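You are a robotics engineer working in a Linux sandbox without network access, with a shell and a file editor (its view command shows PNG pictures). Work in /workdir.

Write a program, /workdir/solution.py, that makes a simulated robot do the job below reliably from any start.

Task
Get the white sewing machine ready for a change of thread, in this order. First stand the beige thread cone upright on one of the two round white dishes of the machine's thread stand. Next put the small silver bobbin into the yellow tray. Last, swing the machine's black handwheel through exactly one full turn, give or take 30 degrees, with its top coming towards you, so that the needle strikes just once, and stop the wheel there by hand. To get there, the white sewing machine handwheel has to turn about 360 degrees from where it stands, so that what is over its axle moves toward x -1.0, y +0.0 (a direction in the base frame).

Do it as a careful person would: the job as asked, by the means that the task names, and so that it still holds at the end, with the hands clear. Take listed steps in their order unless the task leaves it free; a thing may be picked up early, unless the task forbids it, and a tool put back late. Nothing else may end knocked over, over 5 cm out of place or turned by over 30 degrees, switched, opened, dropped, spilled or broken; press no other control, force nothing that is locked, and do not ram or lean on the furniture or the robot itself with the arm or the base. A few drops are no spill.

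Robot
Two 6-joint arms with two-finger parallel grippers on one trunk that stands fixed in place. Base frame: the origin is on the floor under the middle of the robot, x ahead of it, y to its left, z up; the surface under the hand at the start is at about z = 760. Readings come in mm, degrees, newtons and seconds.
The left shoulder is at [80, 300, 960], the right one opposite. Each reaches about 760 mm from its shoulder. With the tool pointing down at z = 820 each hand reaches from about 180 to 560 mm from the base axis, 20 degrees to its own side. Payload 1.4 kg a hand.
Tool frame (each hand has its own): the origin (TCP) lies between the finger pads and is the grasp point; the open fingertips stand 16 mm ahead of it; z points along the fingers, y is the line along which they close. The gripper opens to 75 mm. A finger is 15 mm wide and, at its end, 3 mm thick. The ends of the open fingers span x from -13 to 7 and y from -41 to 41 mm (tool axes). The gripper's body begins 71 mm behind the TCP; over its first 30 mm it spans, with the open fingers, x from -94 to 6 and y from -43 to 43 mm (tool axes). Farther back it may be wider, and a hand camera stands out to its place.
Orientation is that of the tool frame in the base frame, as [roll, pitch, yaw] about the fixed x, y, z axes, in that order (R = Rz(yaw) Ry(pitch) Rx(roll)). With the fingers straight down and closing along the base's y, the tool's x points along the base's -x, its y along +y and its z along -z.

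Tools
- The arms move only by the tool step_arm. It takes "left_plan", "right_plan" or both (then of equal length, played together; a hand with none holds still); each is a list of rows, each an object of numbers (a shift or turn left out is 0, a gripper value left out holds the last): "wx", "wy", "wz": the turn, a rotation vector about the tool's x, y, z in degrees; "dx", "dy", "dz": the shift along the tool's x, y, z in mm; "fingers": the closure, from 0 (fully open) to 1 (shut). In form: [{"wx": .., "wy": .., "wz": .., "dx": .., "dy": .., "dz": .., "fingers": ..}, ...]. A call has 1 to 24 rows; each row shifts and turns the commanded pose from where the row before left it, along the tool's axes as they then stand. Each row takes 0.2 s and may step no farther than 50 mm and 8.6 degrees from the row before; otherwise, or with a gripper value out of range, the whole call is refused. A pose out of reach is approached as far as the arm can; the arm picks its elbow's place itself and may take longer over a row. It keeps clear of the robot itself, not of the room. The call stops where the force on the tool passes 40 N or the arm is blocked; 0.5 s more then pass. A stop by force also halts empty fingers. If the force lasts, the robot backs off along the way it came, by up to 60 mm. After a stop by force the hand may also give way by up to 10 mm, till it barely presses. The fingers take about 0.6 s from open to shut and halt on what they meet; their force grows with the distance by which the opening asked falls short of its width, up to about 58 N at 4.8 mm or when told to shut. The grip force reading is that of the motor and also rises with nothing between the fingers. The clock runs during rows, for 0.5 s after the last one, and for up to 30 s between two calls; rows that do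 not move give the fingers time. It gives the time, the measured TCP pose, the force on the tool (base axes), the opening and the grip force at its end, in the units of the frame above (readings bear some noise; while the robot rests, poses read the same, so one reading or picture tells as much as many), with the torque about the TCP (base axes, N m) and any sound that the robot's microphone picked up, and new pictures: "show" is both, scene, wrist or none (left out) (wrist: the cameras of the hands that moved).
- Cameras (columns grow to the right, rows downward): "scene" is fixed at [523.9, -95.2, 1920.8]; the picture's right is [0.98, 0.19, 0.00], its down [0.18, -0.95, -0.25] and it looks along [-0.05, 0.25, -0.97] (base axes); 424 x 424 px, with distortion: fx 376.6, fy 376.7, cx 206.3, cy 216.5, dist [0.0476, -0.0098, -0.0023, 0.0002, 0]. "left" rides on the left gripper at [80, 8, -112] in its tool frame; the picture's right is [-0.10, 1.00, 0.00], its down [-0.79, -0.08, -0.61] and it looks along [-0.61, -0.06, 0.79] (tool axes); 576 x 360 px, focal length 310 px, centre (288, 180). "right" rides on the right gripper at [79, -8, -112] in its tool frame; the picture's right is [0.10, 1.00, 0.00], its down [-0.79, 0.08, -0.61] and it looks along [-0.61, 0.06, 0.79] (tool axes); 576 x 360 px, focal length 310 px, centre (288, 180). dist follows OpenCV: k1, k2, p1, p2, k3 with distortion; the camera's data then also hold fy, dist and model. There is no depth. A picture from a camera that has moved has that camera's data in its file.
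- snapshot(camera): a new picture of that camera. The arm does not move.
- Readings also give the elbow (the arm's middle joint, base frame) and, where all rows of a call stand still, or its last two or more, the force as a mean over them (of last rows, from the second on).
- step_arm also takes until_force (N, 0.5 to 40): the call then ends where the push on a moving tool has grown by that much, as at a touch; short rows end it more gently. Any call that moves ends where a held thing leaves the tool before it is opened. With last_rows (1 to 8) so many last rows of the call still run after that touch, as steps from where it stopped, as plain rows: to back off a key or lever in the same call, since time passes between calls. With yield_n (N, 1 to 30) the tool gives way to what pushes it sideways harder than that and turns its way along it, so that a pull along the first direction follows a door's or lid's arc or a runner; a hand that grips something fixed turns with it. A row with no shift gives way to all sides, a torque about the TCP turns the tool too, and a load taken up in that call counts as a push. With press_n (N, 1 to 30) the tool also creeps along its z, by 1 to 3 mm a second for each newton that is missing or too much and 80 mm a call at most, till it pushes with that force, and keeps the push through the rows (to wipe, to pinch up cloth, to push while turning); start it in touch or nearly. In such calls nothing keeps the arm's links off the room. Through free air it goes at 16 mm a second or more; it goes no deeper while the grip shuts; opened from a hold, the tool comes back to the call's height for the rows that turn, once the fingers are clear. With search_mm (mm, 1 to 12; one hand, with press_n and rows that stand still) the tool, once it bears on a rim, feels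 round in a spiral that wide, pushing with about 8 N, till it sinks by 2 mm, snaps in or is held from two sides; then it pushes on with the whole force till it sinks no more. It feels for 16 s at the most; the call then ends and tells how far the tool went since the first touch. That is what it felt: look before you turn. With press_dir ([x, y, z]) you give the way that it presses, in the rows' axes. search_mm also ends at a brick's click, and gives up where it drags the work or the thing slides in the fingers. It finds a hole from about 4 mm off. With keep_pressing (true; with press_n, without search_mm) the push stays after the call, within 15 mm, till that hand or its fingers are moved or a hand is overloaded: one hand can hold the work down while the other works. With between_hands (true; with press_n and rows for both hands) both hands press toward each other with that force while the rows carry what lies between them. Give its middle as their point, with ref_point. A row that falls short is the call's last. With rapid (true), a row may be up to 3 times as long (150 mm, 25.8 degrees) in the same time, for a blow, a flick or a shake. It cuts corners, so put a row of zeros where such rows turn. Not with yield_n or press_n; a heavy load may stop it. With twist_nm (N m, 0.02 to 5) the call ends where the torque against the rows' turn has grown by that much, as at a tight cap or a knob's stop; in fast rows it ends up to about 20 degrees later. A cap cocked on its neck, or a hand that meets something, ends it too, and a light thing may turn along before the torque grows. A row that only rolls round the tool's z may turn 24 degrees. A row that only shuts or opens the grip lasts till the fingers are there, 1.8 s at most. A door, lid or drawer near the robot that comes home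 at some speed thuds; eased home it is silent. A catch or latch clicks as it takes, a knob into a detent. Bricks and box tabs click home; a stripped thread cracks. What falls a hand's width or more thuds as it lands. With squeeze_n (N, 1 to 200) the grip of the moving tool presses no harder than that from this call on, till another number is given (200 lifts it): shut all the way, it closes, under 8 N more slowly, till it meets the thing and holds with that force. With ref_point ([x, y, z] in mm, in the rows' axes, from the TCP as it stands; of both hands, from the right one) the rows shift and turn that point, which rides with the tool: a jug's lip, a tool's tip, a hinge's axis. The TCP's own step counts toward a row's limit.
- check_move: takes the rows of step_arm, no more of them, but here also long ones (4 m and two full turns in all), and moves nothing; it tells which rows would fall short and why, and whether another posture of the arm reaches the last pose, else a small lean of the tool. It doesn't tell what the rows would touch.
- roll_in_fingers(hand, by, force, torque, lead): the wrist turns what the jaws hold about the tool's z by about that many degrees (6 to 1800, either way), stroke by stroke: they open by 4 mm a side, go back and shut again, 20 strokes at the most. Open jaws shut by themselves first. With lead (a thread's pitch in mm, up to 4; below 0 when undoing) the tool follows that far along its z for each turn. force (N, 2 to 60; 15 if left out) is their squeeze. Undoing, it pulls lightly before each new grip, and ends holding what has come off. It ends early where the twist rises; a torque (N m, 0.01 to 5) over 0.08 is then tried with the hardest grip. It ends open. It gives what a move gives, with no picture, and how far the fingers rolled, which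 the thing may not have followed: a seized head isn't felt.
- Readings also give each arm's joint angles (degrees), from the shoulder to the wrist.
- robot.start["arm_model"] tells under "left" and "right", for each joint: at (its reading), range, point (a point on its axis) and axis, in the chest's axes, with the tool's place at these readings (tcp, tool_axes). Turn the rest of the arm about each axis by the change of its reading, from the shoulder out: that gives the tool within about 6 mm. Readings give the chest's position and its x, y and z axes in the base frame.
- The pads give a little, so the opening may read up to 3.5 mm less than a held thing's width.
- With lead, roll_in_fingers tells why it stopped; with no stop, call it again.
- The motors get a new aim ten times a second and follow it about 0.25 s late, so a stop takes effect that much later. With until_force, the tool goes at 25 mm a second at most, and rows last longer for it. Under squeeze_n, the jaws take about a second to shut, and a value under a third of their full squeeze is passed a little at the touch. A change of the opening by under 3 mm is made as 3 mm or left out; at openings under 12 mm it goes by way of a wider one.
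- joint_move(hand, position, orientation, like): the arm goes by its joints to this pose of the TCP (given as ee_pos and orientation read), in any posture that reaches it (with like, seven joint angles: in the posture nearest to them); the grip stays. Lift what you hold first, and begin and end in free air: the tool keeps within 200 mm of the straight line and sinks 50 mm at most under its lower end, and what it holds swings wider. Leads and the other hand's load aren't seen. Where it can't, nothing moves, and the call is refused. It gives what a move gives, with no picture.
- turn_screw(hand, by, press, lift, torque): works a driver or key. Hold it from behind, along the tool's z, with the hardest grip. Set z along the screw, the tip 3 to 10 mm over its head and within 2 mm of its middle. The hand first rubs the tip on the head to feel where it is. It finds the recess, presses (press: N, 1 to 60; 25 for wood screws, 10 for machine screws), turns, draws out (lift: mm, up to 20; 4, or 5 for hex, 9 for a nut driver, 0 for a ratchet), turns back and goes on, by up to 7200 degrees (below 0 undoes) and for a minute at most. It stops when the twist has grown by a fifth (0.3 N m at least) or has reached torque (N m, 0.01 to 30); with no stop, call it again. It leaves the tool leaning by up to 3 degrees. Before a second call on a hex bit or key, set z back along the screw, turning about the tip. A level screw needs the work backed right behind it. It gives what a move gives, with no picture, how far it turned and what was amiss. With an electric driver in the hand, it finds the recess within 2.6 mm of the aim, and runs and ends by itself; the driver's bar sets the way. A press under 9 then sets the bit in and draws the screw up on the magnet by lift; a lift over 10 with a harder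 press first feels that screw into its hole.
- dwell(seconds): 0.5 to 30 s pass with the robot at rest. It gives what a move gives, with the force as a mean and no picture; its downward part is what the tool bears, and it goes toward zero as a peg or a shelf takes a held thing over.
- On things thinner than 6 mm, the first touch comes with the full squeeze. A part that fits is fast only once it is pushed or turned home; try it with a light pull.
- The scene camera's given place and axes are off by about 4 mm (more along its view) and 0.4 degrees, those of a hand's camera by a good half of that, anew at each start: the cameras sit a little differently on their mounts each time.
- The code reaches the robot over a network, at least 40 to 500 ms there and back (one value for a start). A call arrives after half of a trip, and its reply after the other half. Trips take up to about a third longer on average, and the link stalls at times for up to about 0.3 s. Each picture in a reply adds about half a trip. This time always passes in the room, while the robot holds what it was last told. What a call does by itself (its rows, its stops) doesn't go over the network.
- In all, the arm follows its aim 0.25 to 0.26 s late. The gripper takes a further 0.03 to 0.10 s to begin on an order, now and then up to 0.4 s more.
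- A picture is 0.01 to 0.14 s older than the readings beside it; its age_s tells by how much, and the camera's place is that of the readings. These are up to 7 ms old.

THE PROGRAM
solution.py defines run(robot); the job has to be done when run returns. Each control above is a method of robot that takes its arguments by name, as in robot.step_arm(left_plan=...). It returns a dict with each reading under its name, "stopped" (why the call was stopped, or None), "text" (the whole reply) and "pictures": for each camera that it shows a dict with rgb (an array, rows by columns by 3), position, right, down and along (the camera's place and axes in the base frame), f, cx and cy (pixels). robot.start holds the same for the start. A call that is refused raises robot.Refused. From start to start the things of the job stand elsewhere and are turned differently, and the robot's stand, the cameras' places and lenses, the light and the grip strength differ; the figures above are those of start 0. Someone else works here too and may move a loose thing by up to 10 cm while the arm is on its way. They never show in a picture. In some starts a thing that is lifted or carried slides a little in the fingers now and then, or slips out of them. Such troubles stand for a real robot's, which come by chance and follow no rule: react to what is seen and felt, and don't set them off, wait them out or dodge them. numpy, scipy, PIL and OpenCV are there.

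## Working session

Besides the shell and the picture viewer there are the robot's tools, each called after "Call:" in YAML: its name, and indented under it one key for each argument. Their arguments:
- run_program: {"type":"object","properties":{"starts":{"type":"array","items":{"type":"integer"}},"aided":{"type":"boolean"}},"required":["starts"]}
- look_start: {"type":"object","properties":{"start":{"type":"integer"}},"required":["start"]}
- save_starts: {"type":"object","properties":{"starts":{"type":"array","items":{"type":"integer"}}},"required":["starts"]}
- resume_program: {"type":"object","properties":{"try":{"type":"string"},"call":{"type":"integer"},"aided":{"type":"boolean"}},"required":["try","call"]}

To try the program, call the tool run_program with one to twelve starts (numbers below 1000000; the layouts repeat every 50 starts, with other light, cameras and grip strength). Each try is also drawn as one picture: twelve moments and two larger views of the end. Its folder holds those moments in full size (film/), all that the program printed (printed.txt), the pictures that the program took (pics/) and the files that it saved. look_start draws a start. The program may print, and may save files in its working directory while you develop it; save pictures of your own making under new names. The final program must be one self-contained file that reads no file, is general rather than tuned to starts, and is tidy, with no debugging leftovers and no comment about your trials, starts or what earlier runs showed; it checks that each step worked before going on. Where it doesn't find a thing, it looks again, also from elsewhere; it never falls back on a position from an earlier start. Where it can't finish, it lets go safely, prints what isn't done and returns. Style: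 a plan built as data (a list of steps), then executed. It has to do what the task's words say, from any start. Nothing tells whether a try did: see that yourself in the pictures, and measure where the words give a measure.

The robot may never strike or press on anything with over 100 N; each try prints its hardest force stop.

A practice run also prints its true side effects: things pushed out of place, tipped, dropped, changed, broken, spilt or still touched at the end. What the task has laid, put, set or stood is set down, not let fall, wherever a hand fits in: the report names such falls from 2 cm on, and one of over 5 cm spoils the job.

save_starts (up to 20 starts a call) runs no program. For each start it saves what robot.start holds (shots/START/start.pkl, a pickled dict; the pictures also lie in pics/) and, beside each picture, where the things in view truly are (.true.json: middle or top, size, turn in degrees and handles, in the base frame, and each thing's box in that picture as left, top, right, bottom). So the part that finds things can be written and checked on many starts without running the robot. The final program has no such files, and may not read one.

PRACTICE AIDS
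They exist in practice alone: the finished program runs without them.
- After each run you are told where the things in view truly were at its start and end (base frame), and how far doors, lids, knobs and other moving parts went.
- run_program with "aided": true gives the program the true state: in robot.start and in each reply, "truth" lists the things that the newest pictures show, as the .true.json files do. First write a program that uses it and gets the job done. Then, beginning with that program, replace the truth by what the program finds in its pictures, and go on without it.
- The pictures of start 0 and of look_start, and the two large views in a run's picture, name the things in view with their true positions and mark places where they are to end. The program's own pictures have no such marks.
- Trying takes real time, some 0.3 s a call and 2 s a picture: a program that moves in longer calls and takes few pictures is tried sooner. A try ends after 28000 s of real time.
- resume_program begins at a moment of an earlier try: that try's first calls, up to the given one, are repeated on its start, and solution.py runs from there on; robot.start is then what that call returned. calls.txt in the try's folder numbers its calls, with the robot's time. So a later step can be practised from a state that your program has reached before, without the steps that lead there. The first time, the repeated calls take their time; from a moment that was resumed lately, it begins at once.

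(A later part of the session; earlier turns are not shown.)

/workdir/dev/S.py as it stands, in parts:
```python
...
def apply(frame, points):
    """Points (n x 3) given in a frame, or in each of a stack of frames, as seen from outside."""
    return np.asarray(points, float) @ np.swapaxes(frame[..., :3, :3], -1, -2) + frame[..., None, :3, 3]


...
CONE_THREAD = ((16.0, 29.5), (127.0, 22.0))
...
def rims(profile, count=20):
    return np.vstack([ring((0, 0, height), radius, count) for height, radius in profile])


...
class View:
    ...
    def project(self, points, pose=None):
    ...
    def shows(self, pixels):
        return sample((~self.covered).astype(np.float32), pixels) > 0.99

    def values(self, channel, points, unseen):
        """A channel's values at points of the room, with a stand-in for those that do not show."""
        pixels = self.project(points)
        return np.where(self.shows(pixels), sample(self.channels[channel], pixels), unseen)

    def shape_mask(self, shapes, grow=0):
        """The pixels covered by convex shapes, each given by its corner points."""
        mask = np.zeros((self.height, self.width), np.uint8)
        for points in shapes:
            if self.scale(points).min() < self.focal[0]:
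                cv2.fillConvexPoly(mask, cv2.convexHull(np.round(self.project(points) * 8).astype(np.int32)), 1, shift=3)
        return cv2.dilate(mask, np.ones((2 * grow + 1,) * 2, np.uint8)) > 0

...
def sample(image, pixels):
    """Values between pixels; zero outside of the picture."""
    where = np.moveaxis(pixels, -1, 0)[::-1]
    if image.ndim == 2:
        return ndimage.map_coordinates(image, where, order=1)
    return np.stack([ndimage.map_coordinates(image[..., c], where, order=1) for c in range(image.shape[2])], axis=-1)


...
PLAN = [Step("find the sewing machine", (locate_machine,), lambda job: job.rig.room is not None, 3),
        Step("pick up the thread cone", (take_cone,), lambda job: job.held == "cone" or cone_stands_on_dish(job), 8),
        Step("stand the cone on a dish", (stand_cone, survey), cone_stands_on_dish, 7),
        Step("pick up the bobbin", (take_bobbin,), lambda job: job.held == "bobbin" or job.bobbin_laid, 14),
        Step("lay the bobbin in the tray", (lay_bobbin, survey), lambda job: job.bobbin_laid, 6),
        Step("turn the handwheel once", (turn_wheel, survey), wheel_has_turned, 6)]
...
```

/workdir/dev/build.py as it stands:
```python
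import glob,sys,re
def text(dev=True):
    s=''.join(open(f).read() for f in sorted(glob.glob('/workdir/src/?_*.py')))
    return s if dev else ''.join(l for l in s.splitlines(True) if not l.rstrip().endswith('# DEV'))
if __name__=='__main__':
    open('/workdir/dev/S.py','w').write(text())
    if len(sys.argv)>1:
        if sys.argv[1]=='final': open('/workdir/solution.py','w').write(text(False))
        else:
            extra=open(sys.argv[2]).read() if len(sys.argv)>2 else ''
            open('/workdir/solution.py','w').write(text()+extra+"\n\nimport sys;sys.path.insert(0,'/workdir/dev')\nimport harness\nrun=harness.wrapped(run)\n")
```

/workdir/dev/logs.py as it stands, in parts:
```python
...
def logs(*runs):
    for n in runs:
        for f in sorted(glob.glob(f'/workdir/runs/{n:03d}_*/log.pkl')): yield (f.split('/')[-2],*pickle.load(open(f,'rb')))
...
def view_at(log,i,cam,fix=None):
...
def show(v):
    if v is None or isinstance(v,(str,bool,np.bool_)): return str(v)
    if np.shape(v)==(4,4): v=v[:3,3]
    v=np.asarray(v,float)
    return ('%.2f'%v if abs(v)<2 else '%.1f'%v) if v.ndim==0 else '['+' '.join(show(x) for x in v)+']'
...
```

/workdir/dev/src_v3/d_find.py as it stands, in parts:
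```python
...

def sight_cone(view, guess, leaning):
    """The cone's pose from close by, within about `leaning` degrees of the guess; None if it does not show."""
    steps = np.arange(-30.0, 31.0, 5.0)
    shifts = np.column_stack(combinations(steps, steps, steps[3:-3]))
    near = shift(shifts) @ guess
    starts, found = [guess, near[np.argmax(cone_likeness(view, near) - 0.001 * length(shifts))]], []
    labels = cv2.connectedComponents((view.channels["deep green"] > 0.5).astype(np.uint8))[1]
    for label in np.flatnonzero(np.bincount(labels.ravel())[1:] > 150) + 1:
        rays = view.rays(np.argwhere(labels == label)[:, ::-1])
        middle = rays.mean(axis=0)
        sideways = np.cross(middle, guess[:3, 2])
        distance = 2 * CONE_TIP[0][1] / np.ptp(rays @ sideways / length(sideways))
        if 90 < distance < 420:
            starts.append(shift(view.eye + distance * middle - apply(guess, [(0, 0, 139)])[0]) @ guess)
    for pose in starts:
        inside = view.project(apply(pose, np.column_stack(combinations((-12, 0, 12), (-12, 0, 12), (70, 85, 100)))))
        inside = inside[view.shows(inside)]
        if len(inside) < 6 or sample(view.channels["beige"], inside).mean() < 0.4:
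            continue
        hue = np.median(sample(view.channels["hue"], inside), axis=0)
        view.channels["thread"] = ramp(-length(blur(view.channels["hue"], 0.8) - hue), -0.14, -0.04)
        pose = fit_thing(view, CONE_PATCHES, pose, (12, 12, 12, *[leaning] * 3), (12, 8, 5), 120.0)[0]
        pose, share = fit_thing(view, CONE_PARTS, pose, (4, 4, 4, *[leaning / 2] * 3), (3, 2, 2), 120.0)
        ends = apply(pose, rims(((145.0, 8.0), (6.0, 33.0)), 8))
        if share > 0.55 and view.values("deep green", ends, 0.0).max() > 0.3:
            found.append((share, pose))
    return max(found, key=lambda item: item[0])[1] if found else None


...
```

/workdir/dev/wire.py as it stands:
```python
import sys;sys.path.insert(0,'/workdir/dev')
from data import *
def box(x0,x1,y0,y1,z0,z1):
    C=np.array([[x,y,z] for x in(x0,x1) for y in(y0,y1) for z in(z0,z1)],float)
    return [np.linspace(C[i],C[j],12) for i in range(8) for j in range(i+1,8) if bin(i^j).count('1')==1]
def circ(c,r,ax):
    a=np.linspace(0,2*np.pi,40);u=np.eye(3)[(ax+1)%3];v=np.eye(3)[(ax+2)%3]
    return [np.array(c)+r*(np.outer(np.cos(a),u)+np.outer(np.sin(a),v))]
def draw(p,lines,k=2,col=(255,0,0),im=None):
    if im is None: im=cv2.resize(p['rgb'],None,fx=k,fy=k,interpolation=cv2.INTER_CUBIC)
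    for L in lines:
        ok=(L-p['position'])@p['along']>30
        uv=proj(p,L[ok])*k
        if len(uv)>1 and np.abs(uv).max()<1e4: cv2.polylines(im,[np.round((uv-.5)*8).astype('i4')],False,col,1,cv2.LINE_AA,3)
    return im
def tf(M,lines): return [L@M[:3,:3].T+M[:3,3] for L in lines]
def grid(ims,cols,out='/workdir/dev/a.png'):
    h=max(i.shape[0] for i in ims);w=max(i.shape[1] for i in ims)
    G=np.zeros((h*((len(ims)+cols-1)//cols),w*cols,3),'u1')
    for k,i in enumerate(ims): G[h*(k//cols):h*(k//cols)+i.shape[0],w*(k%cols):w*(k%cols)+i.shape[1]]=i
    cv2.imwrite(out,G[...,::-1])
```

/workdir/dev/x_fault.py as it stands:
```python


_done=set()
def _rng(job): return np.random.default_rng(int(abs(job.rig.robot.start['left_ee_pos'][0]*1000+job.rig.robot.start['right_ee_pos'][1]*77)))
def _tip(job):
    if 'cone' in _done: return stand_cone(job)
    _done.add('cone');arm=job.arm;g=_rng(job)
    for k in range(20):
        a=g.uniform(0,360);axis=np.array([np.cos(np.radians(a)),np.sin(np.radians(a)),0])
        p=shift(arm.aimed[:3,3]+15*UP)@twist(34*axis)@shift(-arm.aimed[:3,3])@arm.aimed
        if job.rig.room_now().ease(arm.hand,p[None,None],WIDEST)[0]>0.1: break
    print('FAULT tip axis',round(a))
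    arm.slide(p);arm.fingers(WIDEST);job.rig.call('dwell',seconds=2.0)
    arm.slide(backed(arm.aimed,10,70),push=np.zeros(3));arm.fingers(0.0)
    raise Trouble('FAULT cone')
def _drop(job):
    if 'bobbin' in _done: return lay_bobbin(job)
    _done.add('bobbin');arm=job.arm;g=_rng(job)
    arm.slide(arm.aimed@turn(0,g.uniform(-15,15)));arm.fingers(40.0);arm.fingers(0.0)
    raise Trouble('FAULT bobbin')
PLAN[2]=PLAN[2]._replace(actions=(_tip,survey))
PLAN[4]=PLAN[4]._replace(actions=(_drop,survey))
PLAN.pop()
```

Call:
run_program:
  starts: [1,2,4,5]
  aided: true

```text
start 1: the program ran to its end; ended at 274 s after 143 calls; force stops 0; side effects: none; picture: runs/028_start1/film.png
truly, at the start (base frame, mm): thread cone middle [484.0, -125.0, 853.0], turned 68.0 degrees; white sewing machine thread stand top [715.0, -70.0, 966.0], turned -90.0 degrees; bobbin middle [336.0, 5.0, 785.0], turned 83.0 degrees; finished tray top [277.0, 237.0, 783.0], turned -113.0 degrees; white sewing machine handwheel middle [485.0, 101.0, 1005.0], turned to -0.0 degrees (shut 0.0, open 360.0); thread cone middle [330.0, -320.0, 845.0], turned 177.0 degrees; oil can middle [450.0, -450.0, 853.0], turned 130.0 degrees; seam tape roll middle [500.0, -330.0, 766.0], turned 90.0 degrees; parts tray middle [277.0, 237.0, 789.0], turned -113.0 degrees; white sewing machine bobbin cover middle [485.0, 403.0, 799.0], slid to 0.0 (shut 0.0, open 70.0); white sewing machine reverse lever middle [407.0, 198.0, 855.0], turned to 0.0 degrees (shut 0.0, open 30.0); white sewing machine stitch dial middle [415.0, 185.0, 930.0], turned to 90.0 degrees (shut 0.0, open 180.0); white sewing machine foot lifter middle [446.0, 565.0, 912.0], turned to -0.0 degrees (shut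 0.0, open 60.0); thread cone middle [650.0, -350.0, 833.0], turned 27.0 degrees; thread cone middle [630.0, -470.0, 833.0], turned -179.0 degrees; cross screwdriver middle [670.0, -265.0, 772.0], turned -180.0 degrees
truly, at the end (base frame, mm): thread cone middle [721.0, -162.0, 1039.0], turned 60.0 degrees; white sewing machine thread stand top [715.0, -70.0, 966.0], turned -90.0 degrees; bobbin middle [268.0, 239.0, 789.0], turned 90.0 degrees; finished tray top [273.0, 233.0, 783.0], turned -112.0 degrees; white sewing machine handwheel middle [485.0, 101.0, 1005.0], turned to -0.0 degrees (shut 0.0, open 360.0); thread cone middle [330.0, -320.0, 845.0], turned 177.0 degrees; oil can middle [450.0, -450.0, 853.0], turned 130.0 degrees; white sewing machine foot lifter middle [446.0, 565.0, 912.0], turned to -0.0 degrees (shut 0.0, open 60.0); seam tape roll middle [500.0, -330.0, 766.0], turned 90.0 degrees; parts tray middle [273.0, 233.0, 789.0], turned -112.0 degrees; notepad middle [370.0, -590.0, 764.0], turned 100.0 degrees; white sewing machine stitch dial middle [415.0, 185.0, 930.0], turned to 90.0 degrees (shut 0.0, open 180.0); white sewing machine bobbin cover middle [485.0, 403.0, 799.0], slid to 0.0 (shut 0.0, open 70.0); white sewing machine reverse lever middle [407.0, 198.0, 855.0], turned to 0.0 degrees (shut 0.0, open 30.0); thread cone middle [650.0, -350.0, 833.0], turned 27.0 degrees; thread cone middle [630.0, -470.0, 833.0], turned -179.0 degrees
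truly, parts that move: white sewing machine handwheel turns from 0 (shut) to 360 (open) degrees: -0 at the start, -0 to -0 on the way, -0 at the end; white sewing machine bobbin cover slides from 0 (shut) to 70 (open) mm: 0 at the start, 0 to 0 on the way, 0 at the end; white sewing machine reverse lever turns from 0 (shut) to 30 (open) degrees: 0 at the start, 0 to 0 on the way, 0 at the end; white sewing machine stitch dial turns from 0 (shut) to 180 (open) degrees: 90 at the start, 90 to 90 on the way, 90 at the end; white sewing machine foot lifter turns from 0 (shut) to 60 (open) degrees: -0 at the start, -0 to -0 on the way, -0 at the end; white sewing machine table power switch turns from 0 (shut) to 90 (open) degrees: 0 at the start, 0 to 0 on the way, 0 at the end
FAULT tip axis 21
stand the cone on a dish: FAULT cone
lay the bobbin in the tray: FAULT bobbin
Done.

start 2: the program ran to its end; ended at 230 s after 138 calls; force stops 0; side effects: cone tipped; cone was dropped, not set down; thread cone was let fall 10 cm into its place; picture: runs/028_start2/film.png
truly, at the start (base frame, mm): thread cone middle [430.0, -60.0, 853.0], turned -173.0 degrees; white sewing machine thread stand top [715.0, -70.0, 966.0], turned -90.0 degrees; bobbin middle [335.0, -99.0, 785.0], turned 130.0 degrees; finished tray top [290.0, 73.0, 783.0], turned 104.0 degrees; white sewing machine handwheel middle [485.0, 101.0, 1005.0], turned to -0.0 degrees (shut 0.0, open 360.0); thread cone middle [330.0, -320.0, 845.0], turned 177.0 degrees; oil can middle [450.0, -450.0, 853.0], turned 130.0 degrees; seam tape roll middle [500.0, -330.0, 766.0], turned 90.0 degrees; white sewing machine bobbin cover middle [485.0, 403.0, 799.0], slid to 0.0 (shut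 0.0, open 70.0); white sewing machine reverse lever middle [407.0, 198.0, 855.0], turned to 0.0 degrees (shut 0.0, open 30.0); white sewing machine stitch dial middle [415.0, 185.0, 930.0], turned to 90.0 degrees (shut 0.0, open 180.0); white sewing machine foot lifter middle [446.0, 565.0, 912.0], turned to -0.0 degrees (shut 0.0, open 60.0); thread cone middle [650.0, -350.0, 833.0], turned 27.0 degrees; thread cone middle [630.0, -470.0, 833.0], turned -179.0 degrees; cross screwdriver middle [670.0, -265.0, 772.0], turned -180.0 degrees; notepad middle [370.0, -590.0, 764.0], turned 100.0 degrees
truly, at the end (base frame, mm): thread cone middle [470.0, -43.0, 807.0], turned 95.0 degrees; white sewing machine thread stand top [715.0, -70.0, 966.0], turned -90.0 degrees; bobbin middle [335.0, -99.0, 785.0], turned 130.0 degrees; finished tray top [290.0, 73.0, 783.0], turned 104.0 degrees; white sewing machine handwheel middle [485.0, 101.0, 1005.0], turned to -0.0 degrees (shut 0.0, open 360.0); thread cone middle [330.0, -320.0, 845.0], turned 177.0 degrees; oil can middle [450.0, -450.0, 853.0], turned 130.0 degrees; white sewing machine foot lifter middle [446.0, 565.0, 912.0], turned to -0.0 degrees (shut 0.0, open 60.0); seam tape roll middle [500.0, -330.0, 766.0], turned 90.0 degrees; notepad middle [370.0, -590.0, 764.0], turned 100.0 degrees; white sewing machine stitch dial middle [415.0, 185.0, 930.0], turned to 90.0 degrees (shut 0.0, open 180.0); white sewing machine bobbin cover middle [485.0, 403.0, 799.0], slid to 0.0 (shut 0.0, open 70.0); white sewing machine reverse lever middle [407.0, 198.0, 855.0], turned to 0.0 degrees (shut 0.0, open 30.0); thread cone middle [650.0, -350.0, 833.0], turned 27.0 degrees; thread cone middle [630.0, -470.0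, 833.0], turned -179.0 degrees
truly, parts that move: white sewing machine handwheel turns from 0 (shut) to 360 (open) degrees: -0 at the start, -0 to -0 on the way, -0 at the end; white sewing machine bobbin cover slides from 0 (shut) to 70 (open) mm: 0 at the start, 0 to 0 on the way, 0 at the end; white sewing machine reverse lever turns from 0 (shut) to 30 (open) degrees: 0 at the start, 0 to 0 on the way, 0 at the end; white sewing machine stitch dial turns from 0 (shut) to 180 (open) degrees: 90 at the start, 90 to 90 on the way, 90 at the end; white sewing machine foot lifter turns from 0 (shut) to 60 (open) degrees: -0 at the start, -0 to -0 on the way, -0 at the end; white sewing machine table power switch turns from 0 (shut) to 90 (open) degrees: 0 at the start, 0 to 0 on the way, 0 at the end
FAULT tip axis 125
stand the cone on a dish: FAULT cone
pick up the thread cone: the cone is not where it seemed to be
pick up the thread cone: the cone is not where it seemed to be
pick up the thread cone: the cone is not where it seemed to be
pick up the thread cone: the cone is not where it seemed to be
pick up the thread cone: the cone is not where it seemed to be
pick up the thread cone: the cone is not where it seemed to be
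pick up the thread cone: the cone is not where it seemed to be
Not done: pick up the thread cone; stand the cone on a dish; pick up the bobbin; lay the bobbin in the tray

start 4: the program ran to its end; ended at 353 s after 195 calls; force stops 0; side effects: none; picture: runs/028_start4/film.png
truly, at the start (base frame, mm): thread cone middle [587.0, -164.0, 853.0], turned 12.0 degrees; white sewing machine thread stand top [765.0, -120.0, 966.0], turned -90.0 degrees; bobbin middle [414.0, -47.0, 785.0], turned -147.0 degrees; finished tray top [329.0, 151.0, 783.0], turned -78.0 degrees; white sewing machine handwheel middle [535.0, 51.0, 1005.0], turned to -0.0 degrees (shut 0.0, open 360.0); thread cone middle [380.0, -370.0, 845.0], turned 177.0 degrees; seam tape roll middle [550.0, -380.0, 766.0], turned 90.0 degrees; parts tray middle [329.0, 151.0, 789.0], turned -78.0 degrees; oil can middle [500.0, -500.0, 853.0], turned 130.0 degrees; white sewing machine reverse lever middle [457.0, 148.0, 855.0], turned to 0.0 degrees (shut 0.0, open 30.0); thread cone middle [700.0, -400.0, 833.0], turned 27.0 degrees; white sewing machine stitch dial middle [465.0, 135.0, 930.0], turned to 90.0 degrees (shut 0.0, open 180.0); white sewing machine bobbin cover middle [535.0, 353.0, 799.0], slid to 0.0 (shut 0.0, open 70.0); cross screwdriver middle [720.0, -315.0, 772.0], turned -180.0 degrees; white sewing machine foot lifter middle [496.0, 515.0, 912.0], turned to -0.0 degrees (shut 0.0, open 60.0); thread cone middle [680.0, -520.0, 833.0], turned -179.0 degrees
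truly, at the end (base frame, mm): thread cone middle [768.0, -209.0, 1039.0], turned 33.0 degrees; white sewing machine thread stand top [765.0, -120.0, 966.0], turned -90.0 degrees; bobbin middle [324.0, 154.0, 789.0], turned -133.0 degrees; finished tray top [329.0, 151.0, 783.0], turned -78.0 degrees; white sewing machine handwheel middle [535.0, 51.0, 1005.0], turned to -0.0 degrees (shut 0.0, open 360.0); thread cone middle [380.0, -370.0, 845.0], turned 177.0 degrees; oil can middle [500.0, -500.0, 853.0], turned 130.0 degrees; white sewing machine foot lifter middle [496.0, 515.0, 912.0], turned to -0.0 degrees (shut 0.0, open 60.0); seam tape roll middle [550.0, -380.0, 766.0], turned 90.0 degrees; notepad middle [420.0, -640.0, 764.0], turned 100.0 degrees
truly, parts that move: white sewing machine handwheel turns from 0 (shut) to 360 (open) degrees: -0 at the start, -0 to -0 on the way, -0 at the end; white sewing machine reverse lever turns from 0 (shut) to 30 (open) degrees: 0 at the start, 0 to 0 on the way, 0 at the end; white sewing machine stitch dial turns from 0 (shut) to 180 (open) degrees: 90 at the start, 90 to 90 on the way, 90 at the end; white sewing machine bobbin cover slides from 0 (shut) to 70 (open) mm: 0 at the start, 0 to 0 on the way, 0 at the end; white sewing machine foot lifter turns from 0 (shut) to 60 (open) degrees: -0 at the start, -0 to -0 on the way, -0 at the end; white sewing machine table power switch turns from 0 (shut) to 90 (open) degrees: 0 at the start, 0 to 0 on the way, 0 at the end
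FAULT tip axis 46
stand the cone on a dish: FAULT cone
pick up the bobbin: stopped in row 6 (left hand): the held thing left the tool; the commanded pose is now the measured one
pick up the bobbin: stopped in row 6 (left hand): the held thing left the tool; the commanded pose is now the measured one
lay the bobbin in the tray: FAULT bobbin
Done.

start 5: the program ran to its end; ended at 254 s after 168 calls; force stops 0; side effects: none; picture: runs/028_start5/film.png
truly, at the start (base frame, mm): thread cone middle [574.0, -66.0, 853.0], turned 26.0 degrees; white sewing machine thread stand top [715.0, -70.0, 966.0], turned -90.0 degrees; bobbin middle [425.0, 9.0, 785.0], turned -89.0 degrees; finished tray top [265.0, 192.0, 783.0], turned -91.0 degrees; white sewing machine handwheel middle [485.0, 101.0, 1005.0], turned to -0.0 degrees (shut 0.0, open 360.0); thread cone middle [330.0, -320.0, 845.0], turned 177.0 degrees; oil can middle [450.0, -450.0, 853.0], turned 130.0 degrees; seam tape roll middle [500.0, -330.0, 766.0], turned 90.0 degrees; parts tray middle [265.0, 192.0, 789.0], turned -91.0 degrees; white sewing machine reverse lever middle [407.0, 198.0, 855.0], turned to 0.0 degrees (shut 0.0, open 30.0); white sewing machine bobbin cover middle [485.0, 403.0, 799.0], slid to 0.0 (shut 0.0, open 70.0); white sewing machine stitch dial middle [415.0, 185.0, 930.0], turned to 90.0 degrees (shut 0.0, open 180.0); thread cone middle [650.0, -350.0, 833.0], turned 27.0 degrees; thread cone middle [630.0, -470.0, 833.0], turned -179.0 degrees; cross screwdriver middle [670.0, -265.0, 772.0], turned -180.0 degrees; notepad middle [370.0, -590.0, 764.0], turned 100.0 degrees
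truly, at the end (base frame, mm): thread cone middle [719.0, -149.0, 1039.0], turned 25.0 degrees; white sewing machine thread stand top [715.0, -70.0, 966.0], turned -90.0 degrees; bobbin middle [271.0, 191.0, 789.0], turned -82.0 degrees; finished tray top [265.0, 192.0, 783.0], turned -91.0 degrees; white sewing machine handwheel middle [485.0, 101.0, 1005.0], turned to -0.0 degrees (shut 0.0, open 360.0); thread cone middle [330.0, -320.0, 845.0], turned 177.0 degrees; oil can middle [450.0, -450.0, 853.0], turned 130.0 degrees; white sewing machine stitch dial middle [415.0, 185.0, 930.0], turned to 90.0 degrees (shut 0.0, open 180.0); white sewing machine reverse lever middle [407.0, 198.0, 855.0], turned to 0.0 degrees (shut 0.0, open 30.0); parts tray middle [265.0, 192.0, 789.0], turned -91.0 degrees; seam tape roll middle [500.0, -330.0, 766.0], turned 90.0 degrees; notepad middle [370.0, -590.0, 764.0], turned 100.0 degrees; thread cone middle [650.0, -350.0, 833.0], turned 27.0 degrees; thread cone middle [630.0, -470.0, 833.0], turned -179.0 degrees
truly, parts that move: white sewing machine handwheel turns from 0 (shut) to 360 (open) degrees: -0 at the start, -0 to -0 on the way, -0 at the end; white sewing machine reverse lever turns from 0 (shut) to 30 (open) degrees: 0 at the start, 0 to 0 on the way, 0 at the end; white sewing machine bobbin cover slides from 0 (shut) to 70 (open) mm: 0 at the start, 0 to 0 on the way, 0 at the end; white sewing machine stitch dial turns from 0 (shut) to 180 (open) degrees: 90 at the start, 90 to 90 on the way, 90 at the end; white sewing machine table power switch turns from 0 (shut) to 90 (open) degrees: 0 at the start, 0 to 0 on the way, 0 at the end
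FAULT tip axis 343
stand the cone on a dish: FAULT cone
lay the bobbin in the tray: FAULT bobbin
Done.
```

```bash
cd /workdir/dev; python logs.py 28 cone TROUBLE placing down | cut -c1-190; cat t_pic.py
```

```text
== 028_start1
4 -1s cone grip best=1.21 which=right up=1.00
10 -1s cone seen leaning=2.0 cone=[479.8 -129.4 780.0] seen=[490.7 -120.6 782.7] lean=[-1.56 -3.9]
12 -1s cone seen leaning=4.0 cone=[490.7 -120.6 782.7] seen=[487.8 -117.4 782.7] lean=[1.54 -5.0]
15 -1s cone seen leaning=2.0 cone=[487.8 -117.4 782.7] seen=[488.9 -116.3 783.3] lean=[1.15 -4.9]
18 -1s cone gripped cone=[488.9 -116.3 783.3] seen=[487.3 -116.1 784.5] opening=41.6
22 -1s cone held cone=[478.4 -115.2 812.9] seen=[475.6 -115.4 816.0] opening=41.6 foot=[-2.2 -0.48 -3.5] turn=[2.8 2.5 0.01]
28 60s TROUBLE name=stand the cone on a dish what=FAULT cone
33 -1s cone grip best=1.19 which=right up=1.00
38 -1s cone seen leaning=2.0 cone=[446.4 -70.5 780.0] seen=[455.5 -60.6 783.0] lean=[-0.89 -4.3]
41 -1s cone seen leaning=4.0 cone=[455.5 -60.6 783.0] seen=[452.9 -57.9 782.2] lean=[1.32 -4.5]
45 -1s cone seen leaning=2.0 cone=[452.9 -57.9 782.2] seen=[452.0 -57.4 782.9] lean=[2.2 -4.5]
48 -1s cone gripped cone=[452.0 -57.4 782.9] seen=[452.8 -57.2 782.8] opening=43.4
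51 -1s cone held cone=[447.0 -57.2 811.4] seen=[447.1 -57.6 810.7] opening=42.7 foot=[0.65 -0.43 0.28] turn=[1.08 -0.23 0.05]
51 -1s placing place=[723.4 -159.2 1075.5] ease=0.62 tilt=[-0.01 -4.5] drift=[8.2 7.7 2.6]
56 -1s cone held cone=[715.0 -152.1 1010.3] seen=[711.8 -153.3 1014.5] opening=42.7 foot=[-3.3 -0.37 -4.3] turn=[-2.6 3.8 -1.09]
61 122s down miss=[6.0 0.41 5.9] opening=41.6
65 -1s cone left cone=[726.2 -152.3 978.6] seen=[716.2 -152.1 969.1] lean=[3.0 -4.7]
93 181s TROUBLE name=lay the bobbin in the tray what=FAULT bobbin
134 255s down miss=[0.24 1.90 1.69] opening=24.5
== 028_start2
4 -1s cone grip best=1.14 which=right up=1.00
10 -1s cone seen leaning=2.0 cone=[427.1 -61.4 780.0] seen=[425.7 -57.6 787.2] lean=[1.10 -1.17]
12 -1s cone seen leaning=4.0 cone=[425.7 -57.6 787.2] seen=[427.9 -56.3 785.6] lean=[0.26 -1.70]
15 -1s cone seen leaning=2.0 cone=[427.9 -56.3 785.6] seen=[426.2 -55.5 783.7] lean=[0.57 -1.48]
18 -1s cone gripped cone=[426.2 -55.5 783.7] seen=[424.8 -54.9 785.2] opening=43.5
22 -1s cone held cone=[415.1 -56.4 812.8] seen=[414.5 -56.4 813.5] opening=43.5 foot=[-0.43 0.00 -0.81] turn=[-1.97 0.62 -0.62]
28 53s TROUBLE name=stand the cone on a dish what=FAULT cone
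33 -1s cone grip best=-6.5 which=right up=-0.12
33 -1s cone regrip best=0.99 which=right grip=[0.00 65.0 0.00]
39 -1s cone seen leaning=6.0 cone=[404.1 -73.3 817.0] seen=[406.9 -68.8 818.6] lean=[51.6 23.7]
42 -1s cone seen leaning=4.0 cone=[406.9 -68.8 818.6] seen=None lean=False
42 -1s TROUBLE name=pick up the thread cone what=the cone is not where it seemed to be
48 -1s cone grip best=-6.5 which=right up=-0.12
48 -1s cone regrip best=0.99 which=right grip=[0.00 65.0 0.00]
54 -1s cone seen leaning=6.0 cone=[404.0 -73.0 817.0] seen=[406.7 -68.9 818.0] lean=[51.7 23.7]
56 -1s cone seen leaning=4.0 cone=[406.7 -68.9 818.0] seen=None lean=False
56 -1s TROUBLE name=pick up the thread cone what=the cone is not where it seemed to be
62 -1s cone grip best=-6.5 which=right up=-0.12
62 -1s cone regrip best=0.99 which=right grip=[0.00 65.0 0.00]
69 -1s cone seen leaning=6.0 cone=[404.0 -73.1 817.0] seen=[406.9 -69.7 818.6] lean=[51.6 23.7]
71 -1s cone seen leaning=4.0 cone=[406.9 -69.7 818.6] seen=None lean=False
71 -1s TROUBLE name=pick up the thread cone what=the cone is not where it seemed to be
77 -1s cone grip best=-6.5 which=right up=-0.12
77 -1s cone regrip best=0.99 which=right grip=[0.00 65.0 0.00]
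83 -1s cone seen leaning=6.0 cone=[403.9 -73.5 817.0] seen=[406.0 -69.1 818.2] lean=[51.7 23.7]
87 -1s cone seen leaning=4.0 cone=[406.0 -69.1 818.2] seen=None lean=False
87 -1s TROUBLE name=pick up the thread cone what=the cone is not where it seemed to be
93 -1s cone grip best=-6.5 which=right up=-0.12
93 -1s cone regrip best=0.99 which=right grip=[0.00 65.0 0.00]
99 -1s cone seen leaning=6.0 cone=[404.1 -72.9 817.0] seen=[407.6 -68.7 817.4] lean=[51.6 23.7]
103 -1s cone seen leaning=4.0 cone=[407.6 -68.7 817.4] seen=None lean=False
103 -1s TROUBLE name=pick up the thread cone what=the cone is not where it seemed to be
109 -1s cone grip best=-6.5 which=right up=-0.12
109 -1s cone regrip best=0.99 which=right grip=[0.00 65.0 0.00]
115 -1s cone seen leaning=6.0 cone=[404.0 -72.8 817.0] seen=[407.7 -68.8 818.1] lean=[51.5 23.8]
117 -1s cone seen leaning=4.0 cone=[407.7 -68.8 818.1] seen=None lean=False
117 -1s TROUBLE name=pick up the thread cone what=the cone is not where it seemed to be
123 -1s cone grip best=-6.5 which=right up=-0.12
123 -1s cone regrip best=0.99 which=right grip=[0.00 65.0 0.00]
129 -1s cone seen leaning=6.0 cone=[404.1 -73.0 817.0] seen=[406.9 -69.1 818.4] lean=[51.6 23.7]
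132 -1s cone seen leaning=4.0 cone=[406.9 -69.1 818.4] seen=None lean=False
132 -1s TROUBLE name=pick up the thread cone what=the cone is not where it seemed to be
== 028_start4
4 -1s cone grip best=1.04 which=right up=1.00
10 -1s cone seen leaning=2.0 cone=[582.4 -169.9 780.0] seen=[590.4 -171.0 774.3] lean=[-0.08 0.26]
12 -1s cone seen leaning=4.0 cone=[590.4 -171.0 774.3] seen=[591.1 -166.0 774.0] lean=[2.2 -0.15]
14 -1s cone seen leaning=2.0 cone=[591.1 -166.0 774.0] seen=[590.1 -162.6 775.8] lean=[3.0 -0.30]
21 -1s cone gripped cone=[590.1 -162.6 775.8] seen=[590.3 -160.8 777.7] opening=42.3
24 -1s cone held cone=[587.4 -161.9 812.4] seen=[586.9 -162.0 812.0] opening=42.3 foot=[0.57 -0.00 -0.29] turn=[-0.40 -0.02 -0.09]
30 60s TROUBLE name=stand the cone on a dish what=FAULT cone
35 -1s cone grip best=1.04 which=right up=1.00
41 -1s cone seen leaning=2.0 cone=[524.5 -133.9 780.0] seen=[534.0 -138.7 778.7] lean=[0.30 1.05]
44 -1s cone seen leaning=4.0 cone=[534.0 -138.7 778.7] seen=[529.9 -132.4 776.8] lean=[2.9 0.28]
47 -1s cone seen leaning=2.0 cone=[529.9 -132.4 776.8] seen=[529.6 -129.5 777.5] lean=[3.2 0.23]
50 -1s cone gripped cone=[529.6 -129.5 777.5] seen=[528.5 -128.7 778.7] opening=42.6
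54 -1s cone held cone=[518.4 -129.9 807.1] seen=[519.0 -130.1 808.9] opening=42.6 foot=[-1.82 -0.14 0.05] turn=[1.28 0.57 0.33]
54 -1s placing place=[758.0 -209.5 1069.4] ease=0.46 tilt=[-5.5 -1.64] drift=[9.2 4.4 -2.6]
58 -1s cone held cone=[761.4 -207.8 1004.9] seen=[761.5 -207.7 1004.1] opening=42.6 foot=[0.79 0.05 0.25] turn=[0.48 -0.59 0.14]
64 114s down miss=[4.0 3.0 6.3] opening=42.6
68 -1s cone left cone=[778.1 -203.9 969.7] seen=[769.9 -210.3 958.7] lean=[3.6 -0.62]
92 164s TROUBLE name=pick up the bobbin what=stopped in row 6 (left hand): the held thing left the tool; the commanded pose is now the measured one
119 216s TROUBLE name=pick up the bobbin what=stopped in row 6 (left hand): the held thing left the tool; the commanded pose is now the measured one
147 270s TROUBLE name=lay the bobbin in the tray what=FAULT bobbin
186 336s down miss=[1.01 0.77 5.2] opening=24.4
== 028_start5
4 -1s cone grip best=1.22 which=right up=1.00
10 -1s cone seen leaning=2.0 cone=[570.3 -70.3 780.0] seen=[574.9 -65.1 785.5] lean=[-1.40 0.38]
14 -1s cone seen leaning=4.0 cone=[574.9 -65.1 785.5] seen=[574.5 -66.1 785.0] lean=[-0.91 1.45]
17 -1s cone seen leaning=2.0 cone=[574.5 -66.1 785.0] seen=[574.6 -69.4 784.8] lean=[-0.27 1.96]
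20 -1s cone gripped cone=[574.6 -69.4 784.8] seen=[573.3 -70.3 784.3] opening=43.2
24 -1s cone held cone=[567.4 -71.7 815.8] seen=[569.3 -72.2 816.9] opening=43.2 foot=[-1.45 -1.15 1.24] turn=[0.59 0.45 0.28]
30 54s TROUBLE name=stand the cone on a dish what=FAULT cone
35 -1s cone grip best=1.22 which=right up=1.00
41 -1s cone seen leaning=2.0 cone=[581.7 -9.6 780.0] seen=[584.7 -2.7 786.7] lean=[-0.61 0.81]
46 -1s cone seen leaning=4.0 cone=[584.7 -2.7 786.7] seen=[585.6 -6.2 786.0] lean=[-0.60 1.69]
49 -1s cone seen leaning=2.0 cone=[585.6 -6.2 786.0] seen=[586.8 -9.2 786.5] lean=[-0.18 1.84]
53 -1s cone gripped cone=[586.8 -9.2 786.5] seen=[584.7 -11.3 786.9] opening=42.6
57 -1s cone held cone=[577.8 -15.6 814.9] seen=[578.9 -14.9 813.5] opening=42.6 foot=[0.92 0.09 1.59] turn=[1.49 -1.16 0.45]
57 -1s placing place=[714.4 -154.3 1080.9] ease=0.61 tilt=[-2.8 0.32] drift=[4.8 2.7 6.4]
61 -1s cone held cone=[711.5 -159.0 1014.7] seen=[710.2 -159.6 1016.6] opening=42.6 foot=[-1.56 0.07 -1.81] turn=[-0.70 1.39 -0.23]
68 110s down miss=[3.8 4.0 -0.07] opening=42.6
72 -1s cone left cone=[724.5 -150.8 974.4] seen=[719.5 -156.7 972.9] lean=[-0.95 2.6]
113 172s TROUBLE name=lay the bobbin in the tray what=FAULT bobbin
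160 239s down miss=[1.16 -0.47 -4.8] opening=24.9
from logs import *
run=int(sys.argv[1]);ims=[]
for a in sys.argv[2:]:
    s,ii=a.split(':')
    name,log,notes=[x for x in [(f.split('/')[-2],*pickle.load(open(f,'rb'))) for f in glob.glob(f'/workdir/runs/{run:03d}_start{s}/log.pkl')]][0]
    for i in map(int,ii.split(',')):
        while not log[i][2].get('pictures'): i-=1
        for cam,p in log[i][2]['pictures'].items():
            im=p['rgb'].copy();cv2.putText(im,f'{s}:{i}',(5,20),0,.6,(255,0,255),2);ims.append(im)
grid(ims,3 if len(ims)>4 else 2)
```

```bash
cd /workdir/dev; python t_pic.py 28 2:39,42,33
```

```text
(no output)
```

View /workdir/dev/a.png

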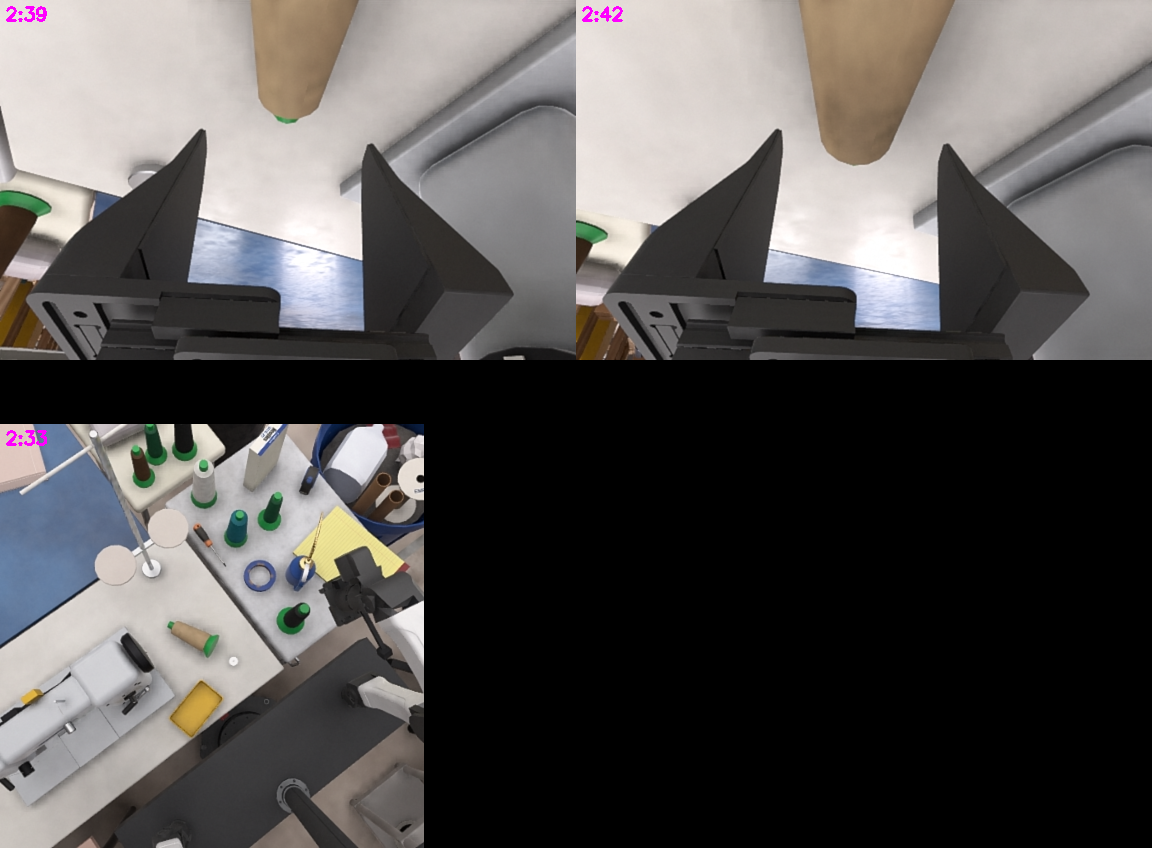

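```bash
cd /workdir; python - <<'E'
def sub(f,a,b,n=1):
    s=open(f).read();assert s.count(a)==n,(f,a,s.count(a));open(f,'w').write(s.replace(a,b))
sub('src/d_find.py','''        ends = apply(pose, rims(((145.0, 8.0), (6.0, 33.0)), 8))
        if share > 0.55 and view.values("deep green", ends, 0.0).max() > 0.3:
            found.append((share, pose))
''','''        if share > 0.55 and has_green_ends(view, pose):
            found.append((share, pose))
''')
sub('src/d_find.py','''def sight_cone(view, guess, leaning):
''','''def has_green_ends(view, cone):
    """Whether the cone's tip or foot is green, unless both are out of the picture or behind the thread."""
    ends = apply(cone, rims(((145.0, 8.0), (6.0, 33.0)), 8))
    pixels, thread = view.project(ends), view.shape_mask([apply(cone, rims(CONE_THREAD))], 3)
    in_sight = view.shows(pixels) & (sample(thread.astype(np.float32), pixels) == 0)
    return view.values("deep green", ends, 0.0).max() > 0.3 or not in_sight.any()


def sight_cone(view, guess, leaning):
''')
E
python dev/build.py; cd dev; python - <<'E'
from logs import *
for name,log,notes in logs(28):
    if not name.endswith('t2'):continue
    for i,t,k in notes:
        if t=='cone seen' and i<60:
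            v,r=view_at(log,i,k['hand']);s=sight_cone(v,k['cone'],k['leaning']);print(i,show(s),None if s is None else s[:3,2])
E
cd ..; python dev/build.py dev dev/x_fault.py
```

```text
10 [425.7 -57.6 787.2] [ 0. -0.  1.]
12 [427.9 -56.3 785.6] [ 0. -0.  1.]
15 [426.2 -55.5 783.7] [ 0. -0.  1.]
39 [406.9 -68.8 818.6] [ 0.9  0.4 -0.1]
42 [405.0 -70.6 819.5] [ 0.9  0.4 -0.1]
54 [406.7 -68.9 818.0] [ 0.9  0.4 -0.1]
56 [404.2 -69.3 819.3] [ 0.9  0.4 -0.1]
```

Call:
run_program:
  starts: [2]
  aided: true

```text
start 2: the program ran to its end; ended at 207 s after 141 calls; force stops 0; side effects: none; picture: runs/029_start2/film.png
truly, at the start (base frame, mm): thread cone middle [430.0, -60.0, 853.0], turned -173.0 degrees; white sewing machine thread stand top [715.0, -70.0, 966.0], turned -90.0 degrees; bobbin middle [335.0, -99.0, 785.0], turned 130.0 degrees; finished tray top [290.0, 73.0, 783.0], turned 104.0 degrees; white sewing machine handwheel middle [485.0, 101.0, 1005.0], turned to -0.0 degrees (shut 0.0, open 360.0); thread cone middle [330.0, -320.0, 845.0], turned 177.0 degrees; oil can middle [450.0, -450.0, 853.0], turned 130.0 degrees; seam tape roll middle [500.0, -330.0, 766.0], turned 90.0 degrees; white sewing machine bobbin cover middle [485.0, 403.0, 799.0], slid to 0.0 (shut 0.0, open 70.0); white sewing machine reverse lever middle [407.0, 198.0, 855.0], turned to 0.0 degrees (shut 0.0, open 30.0); white sewing machine stitch dial middle [415.0, 185.0, 930.0], turned to 90.0 degrees (shut 0.0, open 180.0); white sewing machine foot lifter middle [446.0, 565.0, 912.0], turned to -0.0 degrees (shut 0.0, open 60.0); thread cone middle [650.0, -350.0, 833.0], turned 27.0 degrees; thread cone middle [630.0, -470.0, 833.0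], turned -179.0 degrees; cross screwdriver middle [670.0, -265.0, 772.0], turned -180.0 degrees; notepad middle [370.0, -590.0, 764.0], turned 100.0 degrees
truly, at the end (base frame, mm): thread cone middle [717.0, -154.0, 1039.0], turned -144.0 degrees; white sewing machine thread stand top [715.0, -70.0, 966.0], turned -90.0 degrees; bobbin middle [283.0, 76.0, 789.0], turned -141.0 degrees; finished tray top [287.0, 77.0, 783.0], turned 103.0 degrees; white sewing machine handwheel middle [485.0, 101.0, 1005.0], turned to -0.0 degrees (shut 0.0, open 360.0); thread cone middle [330.0, -320.0, 845.0], turned 177.0 degrees; oil can middle [450.0, -450.0, 853.0], turned 130.0 degrees; white sewing machine foot lifter middle [446.0, 565.0, 912.0], turned to -0.0 degrees (shut 0.0, open 60.0); seam tape roll middle [500.0, -330.0, 766.0], turned 90.0 degrees; notepad middle [370.0, -590.0, 764.0], turned 100.0 degrees; white sewing machine presser foot middle [493.0, 510.0, 831.0], slid to -0.0 (shut 0.0, open 18.0); white sewing machine stitch dial middle [415.0, 185.0, 930.0], turned to 90.0 degrees (shut 0.0, open 180.0); white sewing machine bobbin cover middle [485.0, 403.0, 799.0], slid to 0.0 (shut 0.0, open 70.0); white sewing machine reverse lever middle [407.0, 198.0, 855.0], turned to 0.0 degrees (shut 0.0, open 30.0); thread cone middle [650.0, -350.0, 833.0], turned 27.0 degrees; thread cone middle [630.0, -470.0, 833.0], turned -179.0 degrees
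truly, parts that move: white sewing machine handwheel turns from 0 (shut) to 360 (open) degrees: -0 at the start, -0 to -0 on the way, -0 at the end; white sewing machine bobbin cover slides from 0 (shut) to 70 (open) mm: 0 at the start, 0 to 0 on the way, 0 at the end; white sewing machine reverse lever turns from 0 (shut) to 30 (open) degrees: 0 at the start, 0 to 0 on the way, 0 at the end; white sewing machine stitch dial turns from 0 (shut) to 180 (open) degrees: 90 at the start, 90 to 90 on the way, 90 at the end; white sewing machine foot lifter turns from 0 (shut) to 60 (open) degrees: -0 at the start, -0 to -0 on the way, -0 at the end; white sewing machine table power switch turns from 0 (shut) to 90 (open) degrees: 0 at the start, 0 to 0 on the way, 0 at the end; white sewing machine presser foot slides from 0 (shut) to 18 (open) mm: -0 at the start, -0 to -0 on the way, -0 at the end
FAULT tip axis 125
stand the cone on a dish: stopped in row 11 (right hand): the held thing left the tool; the commanded pose is now the measured one
lay the bobbin in the tray: FAULT bobbin
Done.
```

```bash
cd /workdir; sed -i 's/twist(34\*axis)/twist(52*axis)/; s/+15\*UP/+22*UP/' dev/x_fault.py; cat >> dev/x_fault.py <<'E'
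del PLAN[3:]
E
python dev/build.py dev dev/x_fault.py
```

```text
(no output)
```

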